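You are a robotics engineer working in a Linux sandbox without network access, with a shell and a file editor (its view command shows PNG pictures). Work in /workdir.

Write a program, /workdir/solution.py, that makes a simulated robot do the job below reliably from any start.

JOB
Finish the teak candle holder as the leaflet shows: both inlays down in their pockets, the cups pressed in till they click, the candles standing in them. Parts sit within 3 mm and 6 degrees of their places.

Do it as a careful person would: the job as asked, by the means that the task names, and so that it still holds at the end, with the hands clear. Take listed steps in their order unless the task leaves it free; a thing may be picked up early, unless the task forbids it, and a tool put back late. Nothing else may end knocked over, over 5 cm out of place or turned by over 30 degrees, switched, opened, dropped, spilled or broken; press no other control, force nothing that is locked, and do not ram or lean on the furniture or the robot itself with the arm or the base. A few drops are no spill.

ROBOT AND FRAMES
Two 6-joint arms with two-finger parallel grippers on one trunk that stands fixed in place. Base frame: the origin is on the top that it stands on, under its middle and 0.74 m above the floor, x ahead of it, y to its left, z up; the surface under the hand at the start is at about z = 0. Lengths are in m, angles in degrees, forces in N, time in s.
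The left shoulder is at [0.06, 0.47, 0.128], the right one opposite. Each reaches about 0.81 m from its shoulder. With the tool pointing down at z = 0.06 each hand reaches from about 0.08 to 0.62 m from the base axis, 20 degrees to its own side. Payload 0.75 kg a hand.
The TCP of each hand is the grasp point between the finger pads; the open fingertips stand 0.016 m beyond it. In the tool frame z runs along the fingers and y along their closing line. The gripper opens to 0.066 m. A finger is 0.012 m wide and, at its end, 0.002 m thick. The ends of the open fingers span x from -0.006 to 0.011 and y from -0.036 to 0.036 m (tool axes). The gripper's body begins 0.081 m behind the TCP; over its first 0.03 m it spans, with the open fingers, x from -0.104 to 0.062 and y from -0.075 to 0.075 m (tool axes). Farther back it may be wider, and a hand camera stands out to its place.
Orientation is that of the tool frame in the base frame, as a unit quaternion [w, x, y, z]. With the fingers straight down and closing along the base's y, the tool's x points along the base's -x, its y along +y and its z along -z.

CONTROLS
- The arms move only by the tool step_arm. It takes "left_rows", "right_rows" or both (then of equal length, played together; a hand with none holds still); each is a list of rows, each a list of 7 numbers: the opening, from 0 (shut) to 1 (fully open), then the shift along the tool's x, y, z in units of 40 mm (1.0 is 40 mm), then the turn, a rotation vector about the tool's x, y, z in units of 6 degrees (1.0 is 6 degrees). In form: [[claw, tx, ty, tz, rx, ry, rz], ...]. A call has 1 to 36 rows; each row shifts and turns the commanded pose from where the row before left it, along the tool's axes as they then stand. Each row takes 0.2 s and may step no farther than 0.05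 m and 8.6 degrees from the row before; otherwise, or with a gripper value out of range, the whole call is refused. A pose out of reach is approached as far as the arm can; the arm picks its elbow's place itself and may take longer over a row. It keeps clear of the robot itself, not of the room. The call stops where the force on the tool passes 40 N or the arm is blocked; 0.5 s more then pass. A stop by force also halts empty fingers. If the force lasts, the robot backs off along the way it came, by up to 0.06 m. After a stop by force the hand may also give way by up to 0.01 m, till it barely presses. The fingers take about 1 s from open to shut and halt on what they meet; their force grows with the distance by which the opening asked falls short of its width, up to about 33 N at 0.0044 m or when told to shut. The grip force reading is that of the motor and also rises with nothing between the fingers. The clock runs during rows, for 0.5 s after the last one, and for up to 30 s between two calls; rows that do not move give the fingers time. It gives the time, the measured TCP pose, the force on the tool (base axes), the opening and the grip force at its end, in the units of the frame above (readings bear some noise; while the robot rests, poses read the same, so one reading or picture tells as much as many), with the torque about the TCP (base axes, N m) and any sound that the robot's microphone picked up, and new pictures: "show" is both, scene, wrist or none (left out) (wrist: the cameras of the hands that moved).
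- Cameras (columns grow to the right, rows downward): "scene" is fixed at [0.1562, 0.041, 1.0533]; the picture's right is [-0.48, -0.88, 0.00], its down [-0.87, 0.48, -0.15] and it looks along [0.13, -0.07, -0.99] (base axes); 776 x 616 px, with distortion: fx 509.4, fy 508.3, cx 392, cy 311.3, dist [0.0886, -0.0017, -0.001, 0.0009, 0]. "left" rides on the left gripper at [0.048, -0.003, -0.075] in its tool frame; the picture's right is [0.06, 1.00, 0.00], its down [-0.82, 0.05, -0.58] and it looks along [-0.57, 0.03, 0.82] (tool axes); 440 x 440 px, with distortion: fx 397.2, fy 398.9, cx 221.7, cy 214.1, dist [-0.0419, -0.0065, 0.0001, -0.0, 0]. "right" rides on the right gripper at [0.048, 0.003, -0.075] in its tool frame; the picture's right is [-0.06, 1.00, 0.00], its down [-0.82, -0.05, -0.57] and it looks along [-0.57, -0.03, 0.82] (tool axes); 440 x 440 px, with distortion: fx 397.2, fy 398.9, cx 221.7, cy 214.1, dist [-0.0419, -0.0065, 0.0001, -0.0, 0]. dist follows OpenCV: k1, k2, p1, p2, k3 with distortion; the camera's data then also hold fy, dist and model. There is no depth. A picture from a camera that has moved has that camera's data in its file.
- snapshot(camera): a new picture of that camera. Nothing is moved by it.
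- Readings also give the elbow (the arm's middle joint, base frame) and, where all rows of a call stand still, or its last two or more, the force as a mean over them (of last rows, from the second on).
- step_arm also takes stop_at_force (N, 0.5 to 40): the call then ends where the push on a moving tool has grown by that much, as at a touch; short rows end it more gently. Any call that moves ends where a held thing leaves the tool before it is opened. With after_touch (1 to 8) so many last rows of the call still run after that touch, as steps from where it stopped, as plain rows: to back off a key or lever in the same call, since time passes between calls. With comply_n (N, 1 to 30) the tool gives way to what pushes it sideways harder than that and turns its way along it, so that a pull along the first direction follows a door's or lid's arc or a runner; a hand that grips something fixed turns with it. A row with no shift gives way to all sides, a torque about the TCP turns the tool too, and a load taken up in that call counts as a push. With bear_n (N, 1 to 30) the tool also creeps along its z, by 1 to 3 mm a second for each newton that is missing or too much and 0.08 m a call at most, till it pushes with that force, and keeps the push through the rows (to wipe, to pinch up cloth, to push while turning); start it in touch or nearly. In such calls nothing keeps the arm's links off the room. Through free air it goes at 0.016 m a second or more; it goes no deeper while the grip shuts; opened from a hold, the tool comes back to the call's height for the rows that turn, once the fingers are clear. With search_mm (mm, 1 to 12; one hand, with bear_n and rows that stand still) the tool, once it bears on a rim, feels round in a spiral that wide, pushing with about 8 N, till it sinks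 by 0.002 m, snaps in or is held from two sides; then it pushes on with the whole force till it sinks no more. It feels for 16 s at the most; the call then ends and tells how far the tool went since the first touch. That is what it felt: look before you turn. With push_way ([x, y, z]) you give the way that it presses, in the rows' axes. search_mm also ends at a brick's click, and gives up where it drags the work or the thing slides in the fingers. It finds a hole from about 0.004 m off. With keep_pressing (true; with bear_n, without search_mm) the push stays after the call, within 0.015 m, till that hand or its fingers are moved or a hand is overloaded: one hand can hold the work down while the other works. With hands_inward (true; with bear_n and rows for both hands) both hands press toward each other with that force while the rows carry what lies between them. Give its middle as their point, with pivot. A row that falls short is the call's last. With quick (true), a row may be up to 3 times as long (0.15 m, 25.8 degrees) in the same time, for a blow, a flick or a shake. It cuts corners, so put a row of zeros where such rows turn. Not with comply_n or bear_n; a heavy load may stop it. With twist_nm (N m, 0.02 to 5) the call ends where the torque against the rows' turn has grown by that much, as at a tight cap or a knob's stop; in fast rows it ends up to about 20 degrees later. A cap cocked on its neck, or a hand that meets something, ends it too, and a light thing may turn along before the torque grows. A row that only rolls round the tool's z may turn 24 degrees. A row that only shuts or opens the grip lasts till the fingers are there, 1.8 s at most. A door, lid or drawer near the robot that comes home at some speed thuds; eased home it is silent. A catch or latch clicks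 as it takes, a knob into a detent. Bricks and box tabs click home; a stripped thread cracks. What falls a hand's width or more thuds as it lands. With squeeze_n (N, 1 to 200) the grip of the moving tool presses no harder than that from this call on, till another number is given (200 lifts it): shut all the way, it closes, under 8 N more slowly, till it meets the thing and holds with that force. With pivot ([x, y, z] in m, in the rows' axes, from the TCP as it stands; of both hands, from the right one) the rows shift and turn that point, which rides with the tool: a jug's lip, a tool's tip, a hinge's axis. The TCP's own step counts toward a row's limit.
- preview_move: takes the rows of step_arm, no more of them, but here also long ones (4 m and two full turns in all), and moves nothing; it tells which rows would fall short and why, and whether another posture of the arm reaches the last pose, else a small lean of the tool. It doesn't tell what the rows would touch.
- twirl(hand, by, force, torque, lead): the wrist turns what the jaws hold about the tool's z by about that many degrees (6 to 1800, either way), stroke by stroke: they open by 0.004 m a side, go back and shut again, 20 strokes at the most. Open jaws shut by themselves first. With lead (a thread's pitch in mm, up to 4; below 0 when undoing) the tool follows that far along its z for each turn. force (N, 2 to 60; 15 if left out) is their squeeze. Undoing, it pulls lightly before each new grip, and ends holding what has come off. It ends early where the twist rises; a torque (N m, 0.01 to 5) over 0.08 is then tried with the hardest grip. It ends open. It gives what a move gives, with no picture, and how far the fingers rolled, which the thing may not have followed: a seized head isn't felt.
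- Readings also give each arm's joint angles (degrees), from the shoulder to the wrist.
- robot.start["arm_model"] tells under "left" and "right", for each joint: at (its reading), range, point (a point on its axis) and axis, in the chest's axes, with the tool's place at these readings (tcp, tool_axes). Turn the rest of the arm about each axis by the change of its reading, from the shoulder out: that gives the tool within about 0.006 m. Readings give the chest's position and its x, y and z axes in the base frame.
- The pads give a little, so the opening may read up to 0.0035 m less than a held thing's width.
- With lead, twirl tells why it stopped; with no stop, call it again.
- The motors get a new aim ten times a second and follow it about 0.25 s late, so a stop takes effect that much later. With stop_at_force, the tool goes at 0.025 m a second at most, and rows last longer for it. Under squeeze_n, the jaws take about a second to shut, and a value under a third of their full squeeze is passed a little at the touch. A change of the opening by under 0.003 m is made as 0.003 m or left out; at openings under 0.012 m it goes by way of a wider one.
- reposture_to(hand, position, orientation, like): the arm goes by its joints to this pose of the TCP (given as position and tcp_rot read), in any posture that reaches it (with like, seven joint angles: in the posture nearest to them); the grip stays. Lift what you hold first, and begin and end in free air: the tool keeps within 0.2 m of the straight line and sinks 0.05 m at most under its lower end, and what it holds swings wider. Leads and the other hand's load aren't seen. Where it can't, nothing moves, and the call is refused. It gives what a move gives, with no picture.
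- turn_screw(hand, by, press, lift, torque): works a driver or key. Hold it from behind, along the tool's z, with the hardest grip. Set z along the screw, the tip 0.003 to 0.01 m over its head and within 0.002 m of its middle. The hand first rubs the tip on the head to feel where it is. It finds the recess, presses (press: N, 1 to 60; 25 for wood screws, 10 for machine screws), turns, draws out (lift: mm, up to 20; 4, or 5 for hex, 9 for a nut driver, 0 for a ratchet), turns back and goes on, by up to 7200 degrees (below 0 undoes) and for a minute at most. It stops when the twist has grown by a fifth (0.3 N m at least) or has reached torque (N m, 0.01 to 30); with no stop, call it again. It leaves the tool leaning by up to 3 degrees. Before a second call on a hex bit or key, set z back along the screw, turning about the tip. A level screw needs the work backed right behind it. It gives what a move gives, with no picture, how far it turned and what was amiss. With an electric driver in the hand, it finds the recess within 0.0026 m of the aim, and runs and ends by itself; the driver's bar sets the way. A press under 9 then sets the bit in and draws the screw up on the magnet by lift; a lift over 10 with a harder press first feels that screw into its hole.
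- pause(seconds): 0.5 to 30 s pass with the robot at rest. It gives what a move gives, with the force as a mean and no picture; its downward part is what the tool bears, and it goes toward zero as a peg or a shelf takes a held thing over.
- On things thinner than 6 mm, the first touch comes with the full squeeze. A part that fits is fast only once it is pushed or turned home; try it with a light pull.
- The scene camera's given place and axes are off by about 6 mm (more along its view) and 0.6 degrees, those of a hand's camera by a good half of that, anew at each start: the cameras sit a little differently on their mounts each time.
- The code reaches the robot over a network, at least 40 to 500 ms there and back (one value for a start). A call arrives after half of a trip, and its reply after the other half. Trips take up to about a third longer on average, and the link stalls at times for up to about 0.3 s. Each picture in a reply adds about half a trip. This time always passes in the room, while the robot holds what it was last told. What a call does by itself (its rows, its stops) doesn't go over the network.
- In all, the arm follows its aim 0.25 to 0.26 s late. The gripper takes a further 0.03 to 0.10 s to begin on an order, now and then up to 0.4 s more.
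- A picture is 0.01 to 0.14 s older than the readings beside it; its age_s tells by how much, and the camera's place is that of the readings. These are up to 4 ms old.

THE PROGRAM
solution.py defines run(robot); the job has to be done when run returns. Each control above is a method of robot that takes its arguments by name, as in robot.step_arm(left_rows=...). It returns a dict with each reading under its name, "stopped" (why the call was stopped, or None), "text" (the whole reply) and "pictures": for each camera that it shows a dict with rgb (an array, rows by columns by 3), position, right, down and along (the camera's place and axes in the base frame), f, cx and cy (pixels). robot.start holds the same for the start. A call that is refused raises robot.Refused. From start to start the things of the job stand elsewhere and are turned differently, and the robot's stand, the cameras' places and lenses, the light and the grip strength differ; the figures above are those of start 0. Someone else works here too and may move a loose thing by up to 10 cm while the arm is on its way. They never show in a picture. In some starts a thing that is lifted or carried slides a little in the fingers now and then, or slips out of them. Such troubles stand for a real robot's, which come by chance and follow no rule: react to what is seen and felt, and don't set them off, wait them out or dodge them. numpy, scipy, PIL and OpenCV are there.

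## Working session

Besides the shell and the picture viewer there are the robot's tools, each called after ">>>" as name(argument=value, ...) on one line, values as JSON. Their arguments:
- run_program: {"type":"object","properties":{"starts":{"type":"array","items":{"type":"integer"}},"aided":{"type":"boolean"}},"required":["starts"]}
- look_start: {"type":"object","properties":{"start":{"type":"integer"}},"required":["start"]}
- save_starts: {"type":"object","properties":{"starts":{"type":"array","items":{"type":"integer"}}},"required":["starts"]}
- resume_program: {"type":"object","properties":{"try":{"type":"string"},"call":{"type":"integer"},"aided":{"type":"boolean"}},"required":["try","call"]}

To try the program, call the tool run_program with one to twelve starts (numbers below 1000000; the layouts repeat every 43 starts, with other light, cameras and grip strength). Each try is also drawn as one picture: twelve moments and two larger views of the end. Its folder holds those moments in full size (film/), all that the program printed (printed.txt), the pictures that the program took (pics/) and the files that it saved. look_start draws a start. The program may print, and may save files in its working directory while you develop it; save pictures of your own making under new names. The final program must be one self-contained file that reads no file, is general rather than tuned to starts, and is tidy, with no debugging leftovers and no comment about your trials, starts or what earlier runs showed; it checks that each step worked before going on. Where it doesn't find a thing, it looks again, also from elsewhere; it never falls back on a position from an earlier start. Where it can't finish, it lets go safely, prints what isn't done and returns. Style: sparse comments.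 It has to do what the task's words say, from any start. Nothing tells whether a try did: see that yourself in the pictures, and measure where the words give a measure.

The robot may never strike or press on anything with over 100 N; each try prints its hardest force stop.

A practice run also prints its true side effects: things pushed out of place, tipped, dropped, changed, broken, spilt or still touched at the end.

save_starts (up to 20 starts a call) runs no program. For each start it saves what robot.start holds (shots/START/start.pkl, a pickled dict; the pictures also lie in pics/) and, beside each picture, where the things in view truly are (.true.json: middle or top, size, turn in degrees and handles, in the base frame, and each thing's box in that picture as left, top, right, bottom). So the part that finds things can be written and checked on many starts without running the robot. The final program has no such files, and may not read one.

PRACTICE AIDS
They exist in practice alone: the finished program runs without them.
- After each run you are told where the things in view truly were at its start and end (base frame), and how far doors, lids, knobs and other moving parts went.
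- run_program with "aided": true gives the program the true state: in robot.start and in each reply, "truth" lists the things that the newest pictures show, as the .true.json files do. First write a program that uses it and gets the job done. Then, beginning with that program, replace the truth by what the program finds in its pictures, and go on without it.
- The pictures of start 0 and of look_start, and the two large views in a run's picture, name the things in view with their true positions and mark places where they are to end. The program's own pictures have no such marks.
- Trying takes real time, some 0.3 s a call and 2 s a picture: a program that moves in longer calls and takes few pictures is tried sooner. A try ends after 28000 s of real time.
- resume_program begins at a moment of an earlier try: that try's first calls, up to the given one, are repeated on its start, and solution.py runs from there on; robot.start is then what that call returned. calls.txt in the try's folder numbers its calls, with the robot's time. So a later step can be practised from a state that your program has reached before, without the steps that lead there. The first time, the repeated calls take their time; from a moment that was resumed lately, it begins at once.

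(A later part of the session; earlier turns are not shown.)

```bash
cd /workdir && cat src/a_geometry.py src/c_arm.py
```

```text
"""Assembles the teak candle holder: two inlays, three cups, three candles.

The arms' readings are too rough for the fits, so every pick and insertion is steered by fitting edge
models of the parts and of the slab to the hand cameras' pictures. Lengths are in m, angles in radians.
"""
import itertools
import re
from collections import Counter, namedtuple
from contextlib import suppress
from functools import cached_property

import cv2
import numpy as np
from scipy.spatial.transform import Rotation

MM = 1e-3
DEG = np.pi / 180
UP = np.array([0.0, 0.0, 1.0])
BOARD_Z = 9 * MM
SLAB_Z = 99 * MM
inv = np.linalg.inv
norm = np.linalg.norm


class Trouble(Exception):
    """A step did not work; the caller looks again and tries anew."""


# ---------------------------------------------------------------- frames

def turn(axis, angle):
    """Turns about x, y or z as 4 x 4 frames, for one angle or an array of them."""
    angle = np.asarray(angle, float)
    i, j = {'x': (1, 2), 'y': (2, 0), 'z': (0, 1)}[axis]
    frames = np.tile(np.eye(4), angle.shape + (1, 1))
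    frames[..., i, i] = frames[..., j, j] = np.cos(angle)
    frames[..., j, i] = np.sin(angle)
    frames[..., i, j] = -np.sin(angle)
    return frames


def shift(x=0.0, y=0.0, z=0.0):
    offset = np.stack(np.broadcast_arrays(x, y, z), -1)
    frames = np.tile(np.eye(4), offset.shape[:-1] + (1, 1))
    frames[..., :3, 3] = offset
    return frames


def frame(rotation, position):
    result = shift(*position)
    result[:3, :3] = rotation
    return result


def to_frame(step):
    return frame(Rotation.from_rotvec(step[3:]).as_matrix(), step[:3])


def to_step(pose):
    return np.r_[pose[:3, 3], Rotation.from_matrix(pose[:3, :3]).as_rotvec()]


def carry(pose, points):
    return points @ np.swapaxes(pose[..., :3, :3], -1, -2) + (
        pose[..., None, :3, 3] if pose.ndim > 2 else pose[:3, 3])


def about(point, motion):
    return shift(*point) @ motion @ shift(*-np.asarray(point))


def unit(vectors):
    return vectors / np.maximum(norm(vectors, axis=-1, keepdims=True), 1e-12)


def heading(pose):
    return np.arctan2(pose[1, 0], pose[0, 0])


def lean(pose):
    return np.arccos(np.clip(pose[..., 2, 2], -1, 1))


def grid(*axes):
    return [a.ravel() for a in np.meshgrid(*axes, indexing='ij')]


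def facing(azimuth, tilt):
    """Tool axes with the camera looking along azimuth and the fingers leaning that way by tilt."""
    return turn('z', azimuth) @ turn('y', np.pi - np.asarray(tilt))


# ---------------------------------------------------------------- shapes

def segment(a, b, count):
    a, b = np.asarray(a, float), np.asarray(b, float)
    points = a + (b - a) * ((np.arange(count) + 0.7) / (count + 0.4))[:, None]
    return np.hstack([points, np.tile(unit(b - a), (count, 1))])


def outline(corners, z, spacing):
    corners = np.c_[corners, np.full(len(corners), z)]
    return np.vstack([segment(a, b, int(norm(b - a) / spacing) + 1)
                      for a, b in zip(corners, np.roll(corners, -1, 0))])


def ring(radius, z, count, x=0.0):
    a = np.arange(count) * 2 * np.pi / count
    return np.c_[x + radius * np.cos(a), radius * np.sin(a), np.full(count, z), -np.sin(a), np.cos(a), 0 * a]


def butterfly(end, waist, length):
    return np.array([(-end, -length), (end, -length), (waist, 0), (end, length), (-end, length), (-waist, 0)])


def segment_distance(points, a, b):
    along = b - a
    share = np.clip(((points - a) * along).sum(-1) / (along * along).sum(-1), 0, 1)
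    return norm(points - a - share[..., None] * along, axis=-1)


def box_distance(points, half):
    d = np.abs(points) - half
    return norm(np.maximum(d, 0), axis=-1) + np.minimum(d.max(-1), 0)


class Round:
    """A turned part standing on its origin. Edges are rows of point and tangent."""

    def __init__(self, profile, rings, bore=None):
        self.radii, self.levels = np.array(profile, float).T * MM
        self.rings = np.vstack([ring(r * MM, z * MM, count) for r, z, count in rings])
        self.bore = None if bore is None else np.array(bore, float).T * MM
        self.height = self.levels[-1]
        self.middle = np.array([0, 0, self.height / 2])
        self.span = np.hypot(self.radii.max(), self.height / 2)
        self.hull = np.vstack([ring(r, z, 16)[:, :3] for r, z in zip(self.radii, self.levels)])
        z = np.linspace(9 * MM, self.height - 9 * MM, int(self.height / 0.011))
        self.balls = np.c_[0 * z, 0 * z, z, np.interp(z, self.levels, self.radii)]

    def distance(self, points):
        r, z = np.hypot(points[..., 0], points[..., 1]), points[..., 2]
        side, end = r - np.interp(z, self.levels, self.radii), np.abs(z - self.height / 2) - self.height / 2
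        d = np.hypot(np.maximum(side, 0), np.maximum(end, 0)) + np.minimum(np.maximum(side, end), 0)
        if self.bore is not None:
            d = np.maximum(d, np.minimum(np.interp(z, self.bore[1], self.bore[0]) - r, z - self.bore[1, 0]))
        return d

    def edges(self, eye):
        """The sharp rings, and the outline as seen from the eye."""
        found = [self.rings]
        toward, away = np.arctan2(eye[1], eye[0]), max(np.hypot(eye[0], eye[1]), 1e-6)
        before = None
        for r0, r1, z0, z1 in zip(self.radii, self.radii[1:], self.levels, self.levels[1:]):
            cosine = (r0 + (r1 - r0) * (eye[2] - z0) / (z1 - z0)) / away
            if abs(cosine) < 0.95 and z1 - z0 > MM:
                for a in toward + np.array([1, -1]) * np.arccos(cosine):
                    c, s = np.cos(a), np.sin(a)
                    count = max(3, int((z1 - z0) / 0.002))
                    found.append(segment((r0 * c, r0 * s, z0), (r1 * c, r1 * s, z1), count))
            if before is not None and cosine < before and np.abs(self.rings[:, 2] - z0).min() > MM:
                arc = ring(r0, z0, 40)
                side = np.cos(np.arctan2(arc[:, 1], arc[:, 0]) - toward)
                found.append(arc[(side > cosine) & (side < before)])
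            before = cosine
        return np.vstack(found)


class Inlay:
    height = 24 * MM
    corners = butterfly(12, 5, 24) * MM
    middle = np.array([0, 0, height / 2])
    span = 30 * MM
    hull = np.vstack([np.c_[corners, np.zeros(6)], np.c_[corners, np.full(6, height)]])
    balls = np.array([(0, y, 12, 13) for y in (-13, 0, 13)]) * MM

    def __init__(self):
        self.lines = np.vstack([outline(self.corners, 0, 2.5 * MM), outline(self.corners, self.height, 2 * MM)]
                               + [segment((x, y, 0), (x, y, self.height), 9) for x, y in self.corners])

    def distance(self, points):
        x, y = np.abs(points[..., 0]), np.abs(points[..., 1])
        d = np.stack([0.96 * (x - np.interp(y, [0, 24 * MM], [5 * MM, 12 * MM])), y - 24 * MM,
                      np.abs(points[..., 2] - self.height / 2) - self.height / 2], -1)
        return norm(np.maximum(d, 0), axis=-1) + np.minimum(d.max(-1), 0)

    def edges(self, eye):
        return self.lines


class Block:
    """A box with rounded edges that hangs below its origin."""
    rounding = 1.8 * MM

    def __init__(self, *size):
        self.half = np.array(size) * MM / 2
        self.middle = np.array([0, 0, -self.half[2]])
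        self.span = norm(self.half)
        self.hull = self.middle + self.half * np.array(list(itertools.product((-1, 1), repeat=3)))

    def distance(self, points):
        return box_distance(points - self.middle, self.half - self.rounding) - self.rounding


class Slab(Block):
    """Its edge rows carry a weight: the rounded outer edges count for less."""

    def __init__(self):
        super().__init__(270, 90, 90)
        sharp = np.vstack([ring(HOLE_RADIUS, 0, 44, x) for x in HOLES]
                          + [outline(POCKET + [x, 0], 0, 2.5 * MM) for x in POCKETS])
        corners = np.array([(-1, -1), (1, -1), (1, 1), (-1, 1)]) * (self.half[:2] - 0.5 * MM)
        outer = outline(corners, -0.6 * MM, 7 * MM)
        self.lines = np.vstack([np.c_[sharp, np.ones(len(sharp))], np.c_[outer, np.full(len(outer), 0.08)]])

    def edges(self, eye):
        return self.lines


def candle(length):
    return Round([(11, 0), (11, length - 32), (9.3, length - 10), (3, length)], [(11, 0, 36), (3, length, 10)])


HOLES = np.array([-95, 0, 95]) * MM
POCKETS = np.array([-47.5, 47.5]) * MM
HOLE_RADIUS = 13.95 * MM
POCKET = butterfly(12.4, 5.3, 24.4) * MM
POCKET_DEPTH = 12 * MM
SPIGOT = 18 * MM
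CUP_FLOOR = 6 * MM
SLAB = Slab()
RACK = Block(190, 54, 24)
RACK_PITCH = 65 * MM
INLAY = Inlay()
CUP = Round([(12, 0), (13.4, 3), (13.4, 17.99), (18, 18), (18, 20.2), (13.5, 22.1), (13.5, 35), (14.6, 37)],
            [(12, 0, 30), (18, 18, 30), (18, 20.2, 44), (13.5, 22.1, 30), (14.6, 37, 44), (12.55, 37, 44)],
            bore=[(11.4, 7), (11.4, 31.5), (12.55, 37)])
CANDLES = {'short candle': candle(110), 'middling candle': candle(140), 'tall candle': candle(170)}
SHAPES = {'inlay': INLAY, 'cup': CUP, **CANDLES}
COUNTS = {**dict.fromkeys(CANDLES, 1), 'cup': 3, 'inlay': 2}
# By family of parts: the seats in the slab's frame, and how deep they are.
SEATS = {'inlay': shift(POCKETS, 0, -POCKET_DEPTH), 'cup': shift(HOLES, 0, -SPIGOT),
         'candle': shift(HOLES, 0, CUP_FLOOR - SPIGOT)}
DEPTHS = {'inlay': POCKET_DEPTH, 'cup': SPIGOT, 'candle': CUP.height - CUP_FLOOR}


def family(name):
    return name.split()[-1]


class Thing:
    def __init__(self, name, shape, pose):
        self.name, self.shape, self.pose = name, shape, pose
        self.rank = 0.0
        self.seat = None

    @property
    def centre(self):
        return carry(self.pose, self.shape.middle)

    @property
    def ground(self):
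        """The place under the part; on the slab, as much higher as the slab is."""
        lowest = carry(self.pose, self.shape.hull)[:, 2].min()
        return np.r_[self.centre[:2], SLAB_Z - 6 * MM if lowest > SLAB_Z / 2 else 0]

    def distance(self, points):
        return self.shape.distance(carry(inv(self.pose), points))

    def spans(self, points):
        """Which points lie straight over or under the thing's waist."""
        return self.distance(points * [1, 1, 0] + self.centre[2] * UP) < 0


# ---------------------------------------------------------------- arms

FULL_OPENING = 66 * MM
TIP = shift(3 * MM, 0, 15.7 * MM)
# Balls (x, y, z, radius) that cover one finger, y counted from its pad, and the rest of the hand.
FINGER_BALLS = np.array([(x, y, z, r) for xs, y, z, r in (
    ((-2, 7), 1, 15.5, 1), ((-3, 9), 3, 6, 2.5), ((-6, 11), 5.2, -6, 4), ((-9.5, 13), 8.2, -19, 6),
    ((-13, 1, 15), 11.5, -34, 8), ((-17, 0, 17), 15.5, -51, 11), ((-14, 14), 18, -68, 12)) for x in xs]) * MM
HAND_BALLS = np.array(
    [(x, y, -88, 15) for x in (-9, 9) for y in range(-66, 67, 22)]
    + [(x, y, z, r) for x, z, r in ((-102, -117, 21), (-78, -127, 17)) for y in (-14, 14)]
    + [(52, 0, -85, 13), (32, 0, -88, 8), (-13, 0, -116, 30), (-30, 0, -97, 12), (-55, 0, -127, 14),
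       (0, 0, -155, 36), (0, 0, -200, 42)]) * MM
JOINT_LOW = np.array([-110, -95, 24, -120, 12, -168]) * DEG
JOINT_HIGH = np.array([110, 66, 165, 120, 121, 168]) * DEG
SAFE_HEIGHT = SLAB_Z + 35 * MM
STICTION = np.array([0.30, 0.65, 0.5, 0.2, 0.2, 0.3]) * DEG
RUN_UP = np.array([0.5, 0.5, 0.5, 1.2, 1.0, 1.2]) * DEG
STIFFNESS = np.array([45.0, 260.0, 220.0, 10.0, 37.0, 10.0])


def hand_balls(opening):
    finger = FINGER_BALLS + [0, opening / 2, 0, 0]
    return np.vstack([finger, finger * [1, -1, 1, 1], HAND_BALLS])


class Arm:
    """Kinematics and motion of one arm. Joint angles and poses are the true ones as far as they are known."""

    def __init__(self, robot, side, latches):
        self.robot, self.side, self.sign = robot, side, 1 if side == 'left' else -1
        self.latches = latches
        model = robot.start['arm_model'][side]
        points = np.array(model['point'])
        self.shoulder = points[1] + robot.start['chest position']
        self.upper, self.fore = norm(points[3] - points[1]), norm(points[5] - points[3])
        self.hand = norm(model['tcp'] - points[5])
        self.crank = np.arcsin(60 * MM / self.upper)
        self.error = np.zeros(9)
        self.reply = robot.start
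        self.command = self.read_pose()
        self.sag, self.lead = np.zeros(6), np.zeros(6)
        self.claw = 1.0
        self.mount, _ = find_mount(robot.start['pictures'][side], self.command, self.opening)
        self.template = self.blank_view(FULL_OPENING)
        self.held = self.in_hand = self.grasps = None
        self.sightings = 0.0

    def blank_view(self, opening):
        """The hand camera's view in the tool's frame."""
        view = View(self.robot.start['pictures'][self.side], self.mount)
        view.hide_fingers(np.eye(4), opening)
        return view

    def tool(self, q):
        """Tool frames and elbow points."""
        az, lift, bend, roll, pitch, spin = np.moveaxis(q, -1, 0)
        elbow = shift(*self.shoulder) @ turn('z', az) @ turn('y', lift + self.crank) @ shift(z=self.upper)
        wrist = elbow @ turn('y', bend - self.crank) @ shift(z=self.fore)
        return wrist @ turn('z', roll) @ turn('y', pitch) @ turn('z', spin) @ shift(z=self.hand), elbow[..., :3, 3]

    def solve(self, poses):
        w = poses[..., :3, 3] - self.hand * poses[..., :3, 2] - self.shoulder
        az, out = np.arctan2(w[..., 1], w[..., 0]), np.hypot(w[..., 0], w[..., 1])
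        cosine = (out ** 2 + w[..., 2] ** 2 - self.upper ** 2 - self.fore ** 2) / (2 * self.upper * self.fore)
        bend = np.arccos(np.clip(cosine, -1, 1))
        lift = np.arctan2(out, w[..., 2]) - np.arctan2(self.fore * np.sin(bend), self.upper + self.fore * np.cos(bend))
        m = turn('y', -lift - bend) @ turn('z', -az) @ poses
        return np.stack([az, lift - self.crank, bend + self.crank, np.arctan2(m[..., 1, 2], m[..., 0, 2]),
                         np.arccos(np.clip(m[..., 2, 2], -1, 1)), np.arctan2(m[..., 2, 1], -m[..., 2, 0])], -1)

    def joints_for(self, poses):
        return self.solve(shift(*-self.error[6:]) @ poses)

    def pose_at(self, q):
        return shift(*self.error[6:]) @ self.tool(q)[0]

    def jacobian(self, q):
        poses = self.tool(q + 1e-5 * np.vstack([np.zeros(6), np.eye(6)]))[0]
        turns = Rotation.from_matrix(poses[1:, :3, :3] @ poses[0, :3, :3].T).as_rotvec()
        return np.hstack([poses[1:, :3, 3] - poses[0, :3, 3], turns]).T / 1e-5

    def reading(self, name):
        return self.reply[f'{self.side}_{name}']

    def read_pose(self):
        w, x, y, z = self.reading('tcp_rot')
        return frame(Rotation.from_quat([x, y, z, w]).as_matrix(), self.reading('position'))

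    @property
    def q(self):
        return self.solve(self.read_pose()) + self.error[:6]

    @property
    def pose(self):
        return self.pose_at(self.q)

    @property
    def opening(self):
        return self.reading('opening')

    @property
    def load(self):
        """The held part as a list of things."""
        return [] if self.held is None else [Thing(self.held.name, self.held.shape, self.pose @ self.in_hand)]

    @property
    def balls(self):
        balls = hand_balls(max(self.opening, self.claw * FULL_OPENING))
        if self.held is None:
            return balls
        load = self.held.shape.balls
        return np.vstack([balls, np.c_[carry(self.in_hand, load[:, :3]), load[:, 3] + 4 * MM]])

    def view(self):
        """The hand camera's picture of this moment."""
        if self.side not in self.reply['pictures']:
            self.send([self.command], look=True)
        view = View(self.reply['pictures'][self.side], self.pose @ self.mount)
        view.hide_fingers(self.pose, self.opening)
        return view

    def send(self, commands, look=False, **options):
        """Plays commanded poses, one a row."""
        rows = []
        for command in commands:
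            step = to_step(inv(self.command) @ command)
            parts = int(max(norm(step[:3]) / 0.048, norm(step[3:]) / (8.4 * DEG))) + 1
            start = self.command
            for k in range(1, parts + 1):
                goal = start @ to_frame(step * k / parts)
                part = to_step(inv(self.command) @ goal)
                rows.append([float(v) for v in (self.claw, *part[:3] / 0.04, *part[3:] / (6 * DEG))])
                self.command = goal
        for first in range(0, len(rows), 36):
            if look and first + 36 >= len(rows):
                options['show'] = 'wrist'
            self.reply = self.robot.step_arm(**{f'{self.side}_rows': rows[first:first + 36]}, **options)
            for sound in re.findall('snap|click|pop', str(self.reply.get('heard'))):
                self.latches.append((self.pose[:3, 3], sound != 'pop'))
            if self.reply['stopped']:
                reason = self.reply['stopped']
                self.take_over(reason)
                raise Trouble(f'the {self.side} arm was stopped: {reason}')

    def take_over(self, reason):
        """Sets the commanded pose anew after a stop."""
        self.command, self.lead = self.read_pose(), np.zeros(6)
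        if 'now the measured one' in reason:
            return
        self.command = self.tool(self.solve(self.command) + self.sag)[0]
        x, y, z, w = Rotation.from_matrix(self.command[:3, :3]).as_quat().tolist()
        with suppress(self.robot.Refused):
            self.reply = self.robot.reposture_to(hand=self.side, position=self.command[:3, 3].tolist(),
                                                 orientation=[w, x, y, z], like=self.reading('joint angles'))

    def follow(self, path, look=False, free=True, extra=()):
        """Goes through the joint angles, leading each joint by its stiction so that it does arrive."""
        start = last = self.q
        commands = []
        for q in path:
            moving = np.abs(q - last) > 0.03 * DEG
            self.lead = np.where(moving, np.sign(q - last) * STICTION, self.lead)
            last = np.where(moving, q, last)
            commands.append(q - self.error[:6] + self.sag + self.lead)
        commands += [commands[-1] + more for more in extra]
        self.send(self.tool(np.array(commands))[0], look)
        if free:
            moved = np.abs(self.q - start) > 0.25 * DEG
            self.sag = self.sag + np.where(moved, 0.7, 0.3) * np.clip(path[-1] - self.q, -1.2 * DEG, 1.2 * DEG)

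    def line(self, goal, pace=0.015):
        start = self.pose
        step = to_step(inv(start) @ goal)
        count = int(max(norm(step[:3]) / pace, norm(step[3:]) / (5 * DEG))) + 1
        shares = np.r_[np.arange(1, count + 1) / (count + 0.4), 1] if count > 1 else [1.0]
        return self.joints_for(np.array([start @ to_frame(step * s) for s in shares]))

    def glide(self, goal, pace=0.015, **options):
        self.follow(self.line(goal, pace), **options)

    def run_up(self, goal):
        """Joint motions that lead down onto the goal and are all long enough to take up the friction."""
        high, low = self.joints_for(shift(z=[0.01, 0]) @ goal)
        ways = np.array(list(itertools.product((-1, 1), repeat=6)))
        runs = ways[(ways * (low - high) > -0.1 * DEG).all(1)] * np.maximum(np.abs(low - high), RUN_UP)
        return runs[norm(runs @ self.jacobian(low)[:3].T + 0.011 * UP, axis=1).argmin()]

    def land(self, goal, run_up, gain, sink=0.0):
        """Rises and comes down on the goal by the same run-up each time, learning what that misses by.

        With sink, the held part goes on down by that much, and its foot counts where it came to rest.
        """
        q, low = self.joints_for(shift(z=[0, -sink]) @ goal)
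        path = [*self.line(shift(z=0.01) @ goal), *(q - run_up * s for s in (1, 1, 0.7, 0.45, 0.25, 0.1, 0, 0))]
        if sink:
            onward = np.where((low - q) * run_up > 0, low - q, 0)
            path += [q + onward * s for s in (0.25, 0.5, 0.75, 1, 1)]
        self.follow(path, look=not sink, free=False)
        if sink:
            part, wanted = self.pose @ self.in_hand, goal @ self.in_hand
            twist = to_step(wanted @ inv(part))[5]
            goal = shift(*(wanted - part)[:2, 3]) @ about(part[:3, 3], turn('z', twist)) @ self.pose
        self.learn(goal, gain)

    def learn(self, goal, gain):
        self.sag = self.sag + gain * np.clip(self.joints_for(goal) - self.q, -1.5 * DEG, 1.5 * DEG)

    def press(self, done):
        """Presses the fingertips down harder and harder, easing off sideways forces, and then lets up."""
        pose, offset = self.pose, self.solve(self.command) - self.q
        slopes, lever = self.jacobian(self.q), pose[:3, :3] @ TIP[:3, 3]

        def push(force):
            sunk = self.joints_for(shift(z=self.pose[2, 3] - pose[2, 3]) @ pose)
            bend = np.r_[force, np.cross(lever, force)] @ slopes / STIFFNESS
            self.send([self.tool(sunk + offset + bend)[0]] * 2)
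            return np.array(self.reading('ft_force'))

        force = -9 * UP
        for _ in range(10):
            felt = push(force)
            if done() or felt[2] > 33:
                break
            force = force + 0.35 * felt * [1, 1, 0] - np.clip(35 - norm(felt), 0, 4.5) * UP
        push(0 * UP)

    def travel(self, corners, things, look=False):
        """Follows straight joint moves between the corners, easing in and out and slowing near things."""
        fine = np.vstack([np.linspace(a, b, 60) for a, b in zip(corners, corners[1:])])
        poses = self.tool(fine)[0]
        turns = Rotation.from_matrix(np.swapaxes(poses[:-1, :3, :3], 1, 2) @ poses[1:, :3, :3]).magnitude()
        effort = np.max([norm(np.diff(poses[:, :3, 3], axis=0), axis=1) / 0.036, turns / (7.8 * DEG),
                         np.abs(np.diff(fine, axis=0)).max(1) / (11 * DEG)], axis=0)
        effort /= np.clip(clearance(self, fine[1:], things, self.balls, True) / 0.035, 0.3, 1)
        clock = np.r_[0, np.cumsum(effort + 1e-9)]
        count = int(clock[-1]) + 3
        speeds = np.minimum(1, np.minimum(np.arange(1, count + 1) / 2, np.arange(count, 0, -1) ** 1.5 / 5))
        times = np.cumsum(speeds) / speeds.sum() * clock[-1]
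        self.follow(np.stack([np.interp(times, clock, joint) for joint in fine.T], 1), look)

    def grip(self, opening, look=False):
        self.claw = float(np.clip(opening / FULL_OPENING, 0, 1))
        self.send([self.command], look)


def room_distance(points):
    """Distance to the top, the space of the leaflet behind the board, the side wall and the camera mast."""
    x, y, z = np.moveaxis(points, -1, 0)
    leaflet = np.maximum(0.86 * (0.545 - x) + 0.51 * z, np.minimum(z - 0.275, 0.74 - x))
    return np.min([z, leaflet, y + 0.57, np.hypot(x, y) - 0.05], axis=0)


def clearance(arm, q, things, balls, body=False):
    """Least distance from the balls on the tool (and from the arm, with body) to everything else."""
    poses, elbows = arm.tool(q)
    poses = shift(*arm.error[6:]) @ poses
    points, radii = carry(poses, balls[:, :3]), balls[:, 3]
    least = np.full(len(q), 1.0)
    if body:
        own = np.minimum(segment_distance(points, arm.shoulder, elbows[:, None]) - 0.045,
                         segment_distance(points, arm.shoulder, arm.shoulder * [1, 1, 0]) - 0.075)
        foot = np.maximum(norm(points[..., :2] - arm.shoulder[:2], axis=-1) - 0.115, points[..., 2] - 0.03)
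        parked = 0.38 + arm.sign * points[..., 1]
        least = (np.min([own, foot, parked], axis=0) - radii).min(1)
        wrists = poses[:, :3, 3] - arm.hand * poses[:, :3, 2]
        forearm = wrists[:, None] + (elbows - wrists)[:, None] * np.linspace(0.15, 1, 6)[:, None]
        crank = carry(turn('z', q[:, 0]) @ turn('y', q[:, 1]), arm.upper * UP[None]) + arm.shoulder
        points, radii = np.concatenate([points, forearm, crank], 1), np.r_[radii, np.full(6, 0.04), 0.05]
    least = np.minimum(least, (room_distance(points) - radii).min(1))
    for thing in things:
        near = norm(points - thing.centre, axis=-1) < thing.shape.span + radii + 0.04
        if near.any():
            gaps = np.ones(near.shape)
            gaps[near] = thing.distance(points[near])
            least = np.minimum(least, (gaps - radii).min(1))
    return least


def in_range(q):
    return ((q > JOINT_LOW) & (q < JOINT_HIGH)).all(-1)


def find_route(arm, goal, things, rng):
    """Corners of a clear joint path to the goal: straight if possible, else by way of random postures."""
    start, balls = arm.q, arm.balls
    weights = np.array([0.5, 0.5, 0.35, 0.15, 0.2, 0.1])
    ends = np.array([start, goal])
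    poses = arm.pose_at(ends)
    tight = clearance(arm, ends, things, balls, True) - 2 * MM

    def length(a, b):
        return norm((a - b) * weights, axis=-1)

    def clear(a, b, margin):
        q = np.linspace(a, b, int(length(a, b) / 0.008) + 2)
        needed = np.minimum(margin, (tight + 6 * margin * length(q[:, None], ends)).min(1))
        return all((clearance(arm, q[k::3], things, balls, True) >= needed[k::3]).all()
                   for k in range(min(3, len(q))))

    rises = np.maximum(0, SAFE_HEIGHT - (carry(poses, balls[:, :3])[..., 2] - balls[:, 3]).min(1))
    over = [start, *arm.joints_for(shift(z=rises) @ poses), goal]
    if norm((poses[0] - poses[1])[:2, 3]) > 0.1 and in_range(np.array(over[1:3])).all():
        if all(clear(a, b, 0.03) for a, b in zip(over, over[1:])):
            return over
    for margin, spread in ((0.03, 0.15), (0.03, 0.35), (0.018, 0.25), (0.018, 0.5), (0.009, 0.3), (0.009, 0.6)):
        if clear(start, goal, margin):
            return [start, goal]
        trees = []
        for end, pose in zip(ends, poses):
            backs, ups = grid([0, 0.03, 0.06], [0, 0.03, 0.06, 0.1, 0.15, 0.2])
            near = arm.joints_for(shift(z=ups) @ pose @ shift(z=-backs))
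            near = np.vstack([near, near[rng.integers(len(near), size=30)] + rng.normal(0, spread, (30, 6))])
            near = np.clip(near, np.minimum(JOINT_LOW, end), np.maximum(JOINT_HIGH, end))
            trees.append([q for q in near if clear(end, q, margin)])
        pairs = sorted(itertools.product(*trees),
                       key=lambda p: length(start, p[0]) + length(p[0], p[1]) + length(p[1], goal))
        for a, b in pairs[:300]:
            if clear(a, b, margin):
                return [start, a, b, goal]
    raise Trouble(f'no clear way for the {arm.side} arm')
```

```bash
cd /workdir && cat src/f_task.py src/e_plan.py
```

```text
# ---------------------------------------------------------------- the job

# Heights over the seat at which a part needs no more lowering, and from which it is sure to go home.
RESTING = {'inlay': 1 * MM, 'cup': 2.5 * MM, 'candle': 5.5 * MM}
ENTERED = {'inlay': 2.5 * MM, 'cup': 4 * MM, 'candle': 18 * MM}


def angle_between(a, b):
    return norm(to_step(inv(a) @ b)[3:])


def grips(arm):
    return abs(arm.opening - arm.grasps.width) < 4 * MM


def squared(in_hand):
    """The inlay's pose in the hand once the pads have turned its nearest axis into their closing line."""
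    axis = in_hand[:3, np.abs(in_hand[1, :3]).argmax()]
    return about(TIP[:3, 3], to_frame(np.r_[0, 0, 0, np.cross(axis, [0, np.sign(axis[1]), 0])])) @ in_hand


def place_over(arm, home):
    return (inv(home) @ arm.pose @ arm.in_hand)[:3, 3]


class Job:
    def __init__(self, robot):
        self.scene = Scene(robot)

    # ---- picking up

    def inspect(self, arm, thing, afresh=False):
        """Finds the part again where it was; afresh, in whichever way it rests."""
        scene, before = self.scene, thing.pose
        view = scene.look(arm, COUNTS if afresh else ())
        fixed = thing.name in CANDLES or thing.seat is not None
        pose = scene.track(view, thing, 0.014) if fixed or not afresh else None
        if pose is None and afresh:
            lying = thing.name in CANDLES and lean(before) > 45 * DEG
            found, merit = identify(view, thing.name, thing.ground, scene.things(thing), lying, thing.name in CANDLES)
            pose = found.pose if found and merit > 0.3 else None
        if pose is None or thing not in scene.loose:
            scene.lose(thing)
            raise Trouble(f'the {thing.name} is not where it was')
        thing.pose, thing.rank = nearest_copy(thing.shape, pose, before), 1.0

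    def examine(self, thing, arms, near=None):
        arm = self.scene.peer(thing.centre, arms, near, 0.19 + thing.shape.span, [thing])
        self.inspect(arm, thing, afresh=True)
        thing.pose = canonical(thing)

    def approach(self, name, goals):
        """Plans the next move and brings the hand over its part."""
        scene = self.scene
        scene.find(name)
        for thing in [t for t in scene.loose if family(t.name) == family(name)]:
            if thing in scene.loose and thing.rank < 1 and (name in CANDLES or lean(thing.pose) > 10 * DEG):
                self.examine(thing, scene.arms)
        parts = [t for t in scene.loose if t.name == name]
        move = plan_move(scene, [t for t in parts if scene.slab.spans(t.centre)] or parts, goals)
        arm, thing = move.arm, move.thing
        self.examine(thing, [arm], arm.joints_for(move.pose @ move.tool))
        for _ in range(3):
            move = plan_move(scene, [thing], goals)
            arm, thing.pose = move.arm, move.pose
            arm.grasps = move.grasps
            scene.go(arm, arm.joints_for(thing.pose @ move.tool @ shift(z=-HOVER)), move.grasps.gape)
            self.inspect(arm, thing)
            cost = pick_cost(scene, arm, (thing.pose @ move.tool)[None], thing, move.grasps.gape)[0]
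            if angle_between(move.pose, thing.pose) < 12 * DEG and cost < NO_WAY:
                return move
            thing.pose = canonical(thing)
        raise Trouble(f'no steady view of the {name}')

    def pick(self, move):
        arm, thing, scene = move.arm, move.thing, self.scene
        arm.glide(thing.pose @ move.tool @ shift(z=-20 * MM), look=True)
        run_up = arm.run_up(thing.pose @ move.tool)
        for attempt in range(5):
            pose = scene.track(arm.view(), thing, 6 * MM)
            if pose is None:
                self.let_go(arm)
                raise Trouble(f'lost sight of the {thing.name}')
            thing.pose = pose
            miss = to_step(inv(pose @ move.tool) @ arm.pose)
            if attempt == 4 or (np.abs(miss[:3]) < np.array([1.3, 1.5, 1.2]) * MM).all():
                break
            arm.land(pose @ move.tool, run_up, 0.6 if attempt else 1)
        arm.grip(0)
        arm.grip(0)
        if not grips(arm):
            self.let_go(arm)
            raise Trouble(f'the grasp of the {thing.name} failed')
        scene.loose.remove(thing)
        arm.held, arm.in_hand, thing.seat = thing, inv(arm.pose) @ thing.pose, None
        if thing.shape is INLAY:
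            arm.in_hand = squared(arm.in_hand)
        arm.in_hand[1, 3] -= carry(arm.in_hand, (move.tool @ TIP)[:3, 3])[1]
        self.lift(arm, thing.centre[2] + lift_of(thing.name))

    def lift(self, arm, height):
        for _ in range(3):
            arm.glide(shift(z=height - arm.load[0].centre[2]) @ arm.pose, pace=0.01, look=True)
            self.check_hold(arm, arm.view())
            if arm.load[0].centre[2] > height - 12 * MM:
                break

    def check_hold(self, arm, view, firm=False):
        """Refits the held part; False if it does not show."""
        if not grips(arm):
            raise Trouble(f'the {arm.held.name} has slipped from the fingers')
        found = locate_held(view, arm.load[0], arm.pose @ TIP, self.scene.things(), firm)
        if found.score > 0.35:
            arm.in_hand = inv(arm.pose) @ nearest_copy(arm.held.shape, found.pose, arm.load[0].pose)
        return found.score > 0.35

    def let_go(self, arm):
        arm.grip(arm.grasps.gape)
        arm.grip(arm.grasps.gape)
        arm.held = None
        arm.glide(arm.pose @ shift(z=-HOVER), look=True)

    # ---- putting down

    def carry_to(self, arm, goal, height):
        self.scene.go(arm, arm.joints_for(shift(z=height) @ goal @ inv(arm.in_hand)))
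        self.check_hold(arm, arm.view())

    def set_down(self, arm, spots):
        thing, slab = arm.held, self.scene.slab
        goal = plan_release(self.scene, arm, spots)
        if goal[2, 3] > SLAB_Z / 2:
            seat = min(SEATS['candle'], key=lambda seat: norm((slab.pose @ seat - goal)[:3, 3]))
            self.insert(arm, seat)
            thing.seat, goal = seat, slab.pose @ seat
        else:
            self.carry_to(arm, goal, 25 * MM)
            arm.glide(shift(z=5 * MM) @ goal @ inv(arm.in_hand), pace=0.008)
            arm.glide(shift(z=-2.5 * MM) @ goal @ inv(arm.in_hand), pace=0.003, free=False)
        thing.pose = goal
        self.scene.loose.append(thing)
        self.let_go(arm)

    def sight_seat(self, arm, seat, fallback=None):
        """Refits the held part, and returns where the same picture shows its seat."""
        view = arm.view()
        if not self.check_hold(arm, view, firm=arm.held.name in CANDLES):
            raise Trouble(f'the {arm.held.name} does not show in the hand')
        sighting = self.scene.sight_slab(view, arm.load, 0.25)
        home = sighting[0].pose @ seat if sighting else fallback
        return None if home is None else nearest_copy(arm.held.shape, home, arm.load[0].pose)

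    def hover(self, arm, seat):
        """Brings the held part over its seat. If the slab does not show there, the other hand looks for it."""
        scene = self.scene
        for sure in (False, True):
            goal = plan_release(scene, arm, (scene.slab.pose @ seat)[None])
            self.carry_to(arm, goal, DEPTHS[family(arm.held.name)] + lift_of(arm.held.name) - 12 * MM)
            scene.look(arm, names=())
            home = self.sight_seat(arm, seat, scene.slab.pose @ seat if sure else None)
            if home is not None:
                return home
            scene.find_slab(anew=True)

    def lower(self, arm, home):
        """Lets a part that has entered its seat down, upright, as far as it goes easily; returns the height left."""
        enough = RESTING[family(arm.held.name)]
        x, y, height = place_over(arm, home)
        seated = home @ shift(x, y) @ inv(arm.in_hand)
        for _ in range(6):
            arm.glide(shift(z=max(height - 9 * MM, enough - 4 * MM)) @ seated, pace=0.003, free=False)
            before, height = height, place_over(arm, home)[2]
            if height < enough or before - height < 0.7 * MM:
                break
            arm.learn(shift(z=height) @ seated, 0.5)
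        return height

    def insert(self, arm, seat):
        """Dabs the held part's foot at the mouth of its seat, in a widening spiral, till it goes down."""
        name, home = arm.held.name, self.hover(arm, seat)
        depth = DEPTHS[family(name)]
        run_up = arm.run_up(shift(z=depth) @ home @ inv(arm.in_hand))
        arm.land(shift(z=depth + 9 * MM) @ home @ inv(arm.in_hand), run_up, 1)
        for attempt in range(18):
            home = self.sight_seat(arm, seat, home)
            aside = 0.5 * MM * np.sqrt(max(0, attempt - 2)) * np.array([np.cos(2.4 * attempt), np.sin(2.4 * attempt)])
            sink = min(9 + 2 * attempt, 12) * MM
            arm.land(shift(*aside, depth + 3 * MM) @ home @ inv(arm.in_hand), run_up, 0.6, sink)
            x, y, height = place_over(arm, home)
            if height > depth + 7 * MM or np.hypot(x, y) > 10 * MM:
                break
            if height < depth - 2 * MM and self.lower(arm, home) < ENTERED[family(name)]:
                return
            arm.glide(shift(z=depth + 12 * MM - place_over(arm, home)[2]) @ arm.pose, 0.008, look=True, free=False)
        self.scene.doubt_slab()
        raise Trouble(f'the {name} does not go in')

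    def shows_seated(self, arm, thing):
        view = self.scene.look(arm, names=())
        sighting = self.scene.sight_slab(view, doubt=0.25)
        home = (sighting[0].pose if sighting else self.scene.slab.pose) @ thing.seat
        found = locate(view, Thing(thing.name, thing.shape, home), self.scene.things(thing), [home],
                       0.004 * view.focal[0] / norm(thing.centre - view.eye), [2 * MM] * 3 + [2 * DEG] * 3, False)
        miss = to_step(inv(home) @ nearest_copy(thing.shape, found.pose, home))
        return found.score > 0.45 and found.count > 25 and norm(miss[:3]) < 3.5 * MM and norm(miss[3:]) < 5 * DEG

    def confirm(self, arm, thing):
        """Makes sure that a fitted part sits in its seat; if it does not, it counts as loose again."""
        scene = self.scene
        latched = scene.latched(thing.seat)
        seated = self.shows_seated(arm, thing) or (thing.name == 'cup' and latched) or any(
            self.shows_seated(scene.peer(thing.centre, scene.arms, None, distance + thing.shape.span, [thing]), thing)
            for distance in (0.19, 0.24))
        if not seated or not (latched or thing.name == 'inlay'):
            scene.fitted.remove(thing)
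            scene.loose.append(thing)
            thing.seat, thing.rank = thing.seat if seated else None, 0.0
            raise Trouble(f'the {thing.name} does not sit right')

    def fit_in(self, arm, seat):
        """Inserts the held part. A cup that has come unclicked is pressed home again through its candle."""
        scene, thing = self.scene, arm.held
        try:
            self.insert(arm, seat)
        except Trouble:
            if grips(arm) or norm(carry(inv(scene.slab.pose @ seat), arm.load[0].centre)[:2]) > 0.01:
                raise
        scene.doubt_slab()
        if thing.name != 'inlay' and grips(arm) and not scene.latched(seat):
            with suppress(Trouble):
                arm.press(lambda: scene.latched(seat))
        thing.seat, thing.pose = seat, scene.slab.pose @ seat
        scene.fitted.append(thing)
        self.let_go(arm)
        self.confirm(arm, thing)

    # ---- the course of the work

    def recover(self):
        """Leaves both hands empty, with the slab's place known."""
        scene = self.scene
        for arm in scene.arms:
            if arm.held is not None and grips(arm):
                arm.glide(shift(z=lift_of(arm.held.name)) @ arm.pose, pace=0.008)
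            elif arm.held is not None:
                scene.lose(arm.load[0])
                self.let_go(arm)
        scene.find_slab()
        for arm in scene.arms:
            if arm.held is not None:
                ways = (False,) if arm.held.name in CANDLES else (False, True)
                self.set_down(arm, np.vstack([free_spots(scene, arm.held, lying) for lying in ways]))

    def free_seats(self, name):
        if name in CANDLES:
            return SEATS['candle'][[list(CANDLES).index(name)]]
        taken = [t.seat[0, 3] for t in self.scene.fitted if t.name == name]
        return np.array([seat for seat in SEATS[name] if seat[0, 3] not in taken])

    def next_part(self, failures):
        """Inlays, cups, then candles: strays on the slab first, troublesome ones last, else from the far end."""
        scene = self.scene
        names = [name for name in ('inlay', 'cup', *CANDLES) if scene.outstanding(name)]
        if not names or names[0] not in CANDLES:
            return names[0] if names else None
        shoulder = carry(inv(scene.slab.pose), scene.arms[1].shoulder)
        strays = [t.name for t in scene.loose if scene.slab.spans(t.centre)]
        return min(names, key=lambda name: (failures[name] // 3, name not in strays,
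                                            -norm(self.free_seats(name)[0, :3, 3] - shoulder)))

    def advance(self, name):
        """One move of a part of this name: into a seat, or to a spot for a new grasp."""
        scene, seats = self.scene, self.free_seats(name)
        move = self.approach(name, scene.slab.pose @ seats)
        if move.final is not None:
            mouth = move.goal[:3, 3] + (DEPTHS[family(name)] + 10 * MM) * UP
            if any(t.distance(mouth) < 15 * MM for t in scene.loose if t is not move.thing):
                raise Trouble(f'the seat of the {name} is not free')
        self.pick(move)
        if move.final is None:
            self.set_down(move.arm, move.goal[None])
        else:
            self.fit_in(move.arm, seats[move.final])

    def work(self):
        scene, failures = self.scene, Counter()
        for _ in range(60):
            name = self.next_part(failures)
            try:
                if scene.rack is None:
                    scene.survey()
                self.recover()
                if name is None:
                    for candle in [t for t in scene.fitted[::-1] if t.name in CANDLES]:
                        self.confirm(scene.arms[1], candle)
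                    return
                self.advance(name)
            except Trouble as trouble:
                print(f'Setback: {trouble}')
                failures[name] += 1
                if failures[name] == 12:
                    return

    def leave(self):
        """Puts down what is still held, takes the hands clear and tells what is left."""
        scene = self.scene
        if any(arm.held for arm in scene.arms):
            with suppress(Trouble):
                self.recover()
        for arm in scene.arms:
            for part in arm.load:
                floor = SLAB_Z if scene.slab.spans(part.centre) else BOARD_Z
                with suppress(Trouble):
                    arm.glide(shift(z=floor - carry(part.pose, part.shape.hull)[:, 2].min()) @ arm.pose, pace=0.006)
                with suppress(Trouble):
                    self.let_go(arm)
            with suppress(Trouble):
                scene.park(arm)
        left = [f'{scene.outstanding(name)} x {name}' for name in reversed(COUNTS) if scene.outstanding(name)]
        print('Not in place: ' + ', '.join(left) if left else 'The candle holder is finished.')


def run(robot):
    job = Job(robot)
    job.work()
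    job.leave()


# ---------------------------------------------------------------- choosing grasps

HOVER = 50 * MM
NO_WAY = 1e3
# Tool frames in the part's frame, by kind and by copy under the part's symmetry; each kind's cost; the part's
# width between the fingers; and the opening to come and leave with.
Grasps = namedtuple('Grasps', 'frames cost width gape')
Move = namedtuple('Move', 'cost arm thing pose grasps tool goal final')


def shortfall(value, enough):
    return np.maximum(0, 1 - value / enough)


def spins(name):
    return turn('z', np.arange(0, 360, 180 if name == 'inlay' else 15) * DEG)


def tilted_tips(tilt, height):
    return shift(5 * MM * np.sin(tilt), 0, height) @ facing(0, tilt)


def list_grasps(name, tips, cost, width, gape):
    tools = tips @ inv(TIP)
    free = (SHAPES[name].distance(carry(tools, HAND_BALLS[:, :3])) - HAND_BALLS[:, 3]).min(1) > 16 * MM
    return Grasps(spins(name) @ tools[free, None], cost[free], width * MM, gape * MM)


def fitting_grasps(name):
    """The grasps in which the part can go into its seat."""
    if name in CANDLES:
        highest = SHAPES[name].height - 44 * MM
        tilt, height = grid(np.arange(-75, 61, 7.5) * DEG, np.arange(highest, 48 * MM, -18 * MM))
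        cost = np.minimum((tilt / (20 * DEG)) ** 2, 1.5) + (highest - height) / 0.05
        return list_grasps(name, tilted_tips(tilt, height), cost, 20, 44)
    tilt = np.arange(-55, 56, 5) * DEG
    height, width, gape = (15, 47, 62) if name == 'inlay' else (25.5, 26.5, 50)
    tips = tilted_tips(tilt, (height + 4.5 * np.abs(np.sin(tilt))) * MM)
    return list_grasps(name, tips, (tilt / (35 * DEG)) ** 2, width, gape)


def shifting_grasps(name):
    """Further sets of grasps that serve only to take a part out of an awkward place."""
    if name == 'cup':
        tilt = np.outer([-1, 1], [65, 75, 85, 105, 120, 135]).ravel() * DEG
        tips = tilted_tips(tilt, np.where(np.abs(tilt) < 90 * DEG, 28.5, 9) * MM)
        return [list_grasps(name, tips, 0 * tilt, 26.5, 50)]
    if name == 'inlay':
        steep, around = np.array([-90, -78, -66, 66, 78, 90]) * DEG, np.arange(0, 360, 15) * DEG
        tilt, askew = grid(np.arange(-20, 21, 10) * DEG, np.arange(-14, 15, 7) * DEG)
        waist = turn('z', np.pi / 2) @ tilted_tips(tilt, 12 * MM) @ turn('x', askew)
        faces = shift(0, -13 * MM * np.sin(around), 12 * MM) @ turn('z', around) @ turn('x', np.pi / 2)
        return [list_grasps(name, tilted_tips(steep, 12 * MM), 0 * steep, 47, 62),
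                list_grasps(name, waist, 10 * tilt ** 2 + 30 * askew ** 2, 14, 32),
                list_grasps(name, faces @ tilted_tips(np.pi / 2, 0), 0 * around, 23, 42)]
    return []


def lift_of(name):
    return 45 * MM if name in CANDLES else 35 * MM


def posture_cost(arm, tools, things, gape):
    """How awkward these tool poses are for the arm."""
    q = arm.joints_for(tools)
    cost = np.full(len(q), NO_WAY)
    good = ((q > JOINT_LOW + DEG) & (q < JOINT_HIGH - DEG)).all(1)
    if good.any():
        q, balls = q[good], hand_balls(gape)
        near_tips = balls[:, 2] > -10 * MM
        tips, rest = clearance(arm, q, things, balls[near_tips]), clearance(arm, q, things, balls[~near_tips], True)
        spare = np.minimum(q - JOINT_LOW, JOINT_HIGH - q).min(1)
        cost[good] = (np.where((tips > 0.5 * MM) & (rest > 3 * MM), 0, NO_WAY) + 2 * shortfall(rest, 20 * MM)
                      + 16 * shortfall(rest, 8 * MM) + 10 * shortfall(spare, 6 * DEG)
                      + shortfall(q[:, 2] - JOINT_LOW[2], 25 * DEG) + shortfall(q[:, 4], 35 * DEG)
                      + 0.1 * np.abs(q[:, 3]) + 0.08 * np.abs(q[:, 5]))
    return cost


def pick_cost(scene, arm, tools, thing, gape):
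    """The cost of coming to, standing in and lifting from these tool poses."""
    askew = np.abs(tools[..., 2, 1])
    cost = 12 * np.maximum(0, askew - 0.1) ** 2 + 0.6 * (1 + tools[..., 2, 2]) + NO_WAY * (askew > 0.6)
    for share, poses in ((1, tools), (0.3, tools @ shift(z=-HOVER)), (0.3, shift(z=lift_of(thing.name)) @ tools)):
        able = cost < 0.29 * NO_WAY
        cost[able] += share * posture_cost(arm, poses[able], scene.things(thing), gape)
    return np.where(cost > 0.29 * NO_WAY, NO_WAY, cost)


def sight_cost(arm, in_hand):
    """How badly the camera sees the foot of a part that is held so."""
    foot, axis = in_hand[..., :3, 3], in_hand[..., :3, 2]
    slant = np.arccos((unit(arm.mount[:3, 3] - foot) * axis).sum(-1))
    row = arm.template.project(foot)[..., 1]
    return (6 * shortfall(slant, 11 * DEG) + np.maximum(0, slant / (55 * DEG) - 1) * 5
            + 5.5 * shortfall(row, 45) + NO_WAY * (row < 12))


def place_cost(scene, arm, poses, frames, thing, grasps):
    """The cost of putting the part into these poses with the tool in these frames of it.

    Over the slab, its holes and pockets should show past the fingers and the part.
    """
    tools = poses @ frames
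    cost = pick_cost(scene, arm, tools, thing, grasps.gape)
    over = (cost < NO_WAY) & scene.slab.spans(tools[..., :3, 3])
    if over.any():
        view, rise = arm.blank_view(grasps.width), shift(z=DEPTHS[family(thing.name)] + 12 * MM)
        back = inv(rise @ tools[over])
        marks = carry(back, carry(scene.slab.pose, SLAB.lines[SLAB.lines[:, 6] == 1][::4, :3]))
        shown = view.shows(view.project(marks))
        in_hand = inv(np.broadcast_to(frames, tools.shape)[over])
        for *centre, radius in thing.shape.balls:
            shown &= segment_distance(carry(in_hand, np.array([centre])), marks, view.eye) > radius + 3 * MM
        cost[over] += 4 * shortfall(shown.sum(1), 20) ** 2
    return cost


def free_spots(scene, thing, lying=False):
    """Poses in which the part can be set down for a new grasp: on the board, or a candle in a cup."""
    x, y = grid(np.arange(0.235, 0.48, 0.04), np.arange(-0.24, 0.29, 0.04))
    points = np.c_[x, y, np.full(len(x), 0.025)]
    free = np.min([t.distance(points) for t in scene.things(thing)], axis=0) > 0.058
    places = shift(x[free], y[free], BOARD_Z)[:, None]
    if lying:
        stance = turn('y', (90 if thing.name == 'inlay' else 77) * DEG) @ shift(*-thing.shape.middle)
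        stance[2, 3] -= carry(stance, thing.shape.hull)[:, 2].min()
        return (places[::3] @ turn('z', np.arange(0, 360, 30) * DEG) @ stance).reshape(-1, 4, 4)
    if thing.name in CANDLES:
        cups = scene.slab.pose @ SEATS['candle']
        taken = [any(norm((t.pose - cup)[:3, 3]) < 0.02 for t in scene.things() if t.name in CANDLES) for cup in cups]
        return np.vstack([cups[~np.array(taken)], places[::2, 0]])
    return (places @ turn('z', np.arange(0, 180, 20 if thing.name == 'inlay' else 180) * DEG)).reshape(-1, 4, 4)


def toppling_cost(name, spots):
    return 6.0 * (name in CANDLES) * (spots[:, 2, 3] < SLAB_Z / 2)


def list_moves(scene, thing, pose, goals, best):
    """Moves of one part: to a goal, and as long as none is cheap, to spots for a new grasp.

    The costs are arrays by arm, pose and kind of grasp.
    """
    name, usual = thing.name, fitting_grasps(thing.name)
    detour = 4.0 if name in CANDLES else 1.3

    def handling(grasps, poses):
        tools = poses[:, None, None] @ grasps.frames
        return np.array([pick_cost(scene, arm, tools, thing, grasps.gape) for arm in scene.arms])

    def cheapest(grasps, poses, cost):
        picks = handling(grasps, pose[None])
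        total = cost + picks.min(-1)
        a, m, k = np.unravel_index(total.argmin(), total.shape)
        return Move(total[a, m, k], scene.arms[a], thing, pose, grasps, grasps.frames[k, picks[a, 0, k].argmin()],
                    poses[m], m if poses is goals else None)

    seeing = np.array([sight_cost(arm, inv(usual.frames[:, 0])) for arm in scene.arms])[:, None]
    finish = np.array([place_cost(scene, arm, goals[:, None, None], usual.frames, thing, usual).min(-1)
                       for arm in scene.arms]) + usual.cost + seeing
    yield cheapest(usual, goals, finish)
    for lying in [False, True][:1 + (lean(pose) > 50 * DEG and name not in CANDLES)]:
        spots = free_spots(scene, thing, lying)
        if best() < detour * (1 + 2 * lying) + 0.9 or not len(spots):
            return
        downs = handling(usual, spots).min(-1)
        rest = finish.min(1, keepdims=True)
        onward = (downs + (np.minimum(rest, 2 * detour) if lying else rest)).min((0, 2))
        onward += detour + 2 * norm(spots[:, :3, 3] - pose[:3, 3], axis=1) + toppling_cost(name, spots)
        care = usual.cost + seeing if name in CANDLES else 0.2 * usual.cost
        yield cheapest(usual, spots, 0.5 * downs + care + onward[:, None])
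        near = np.argsort(onward)[:60]
        for grasps in shifting_grasps(name):
            if best() > onward.min() + 1.5:
                downs = handling(grasps, spots[near]).min(-1)
                yield cheapest(grasps, spots[near], 1 + 0.5 * downs + grasps.cost + onward[near, None])


def plan_move(scene, things, goals):
    """The best next move of one of the things."""
    stands = [(t, t.pose) for t in things]
    stands += [(t, flipped(t.pose)) for t in things if t.name == 'inlay' and lean(t.pose) > 50 * DEG]
    best = Move(NO_WAY / 4, *[None] * 7)
    for thing, pose in stands:
        for move in list_moves(scene, thing, pose, goals, lambda: best.cost):
            best = min(best, move, key=lambda option: option.cost)
    if best.arm is None:
        raise Trouble(f'the {things[0].name} is out of reach')
    return best


def plan_release(scene, arm, goals):
    """Of the goals and their look-alikes, the one that suits the way the part is held."""
    poses = (goals[:, None] @ spins(arm.held.name)).reshape(-1, 4, 4)
    cost = place_cost(scene, arm, shift(z=4 * MM) @ poses, inv(arm.in_hand), arm.held, arm.grasps)
    cost += toppling_cost(arm.held.name, poses) + lean(poses)
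    if not (cost < NO_WAY).any():
        raise Trouble(f'the {arm.held.name} cannot be placed as it is held')
    return poses[cost.argmin()]
```

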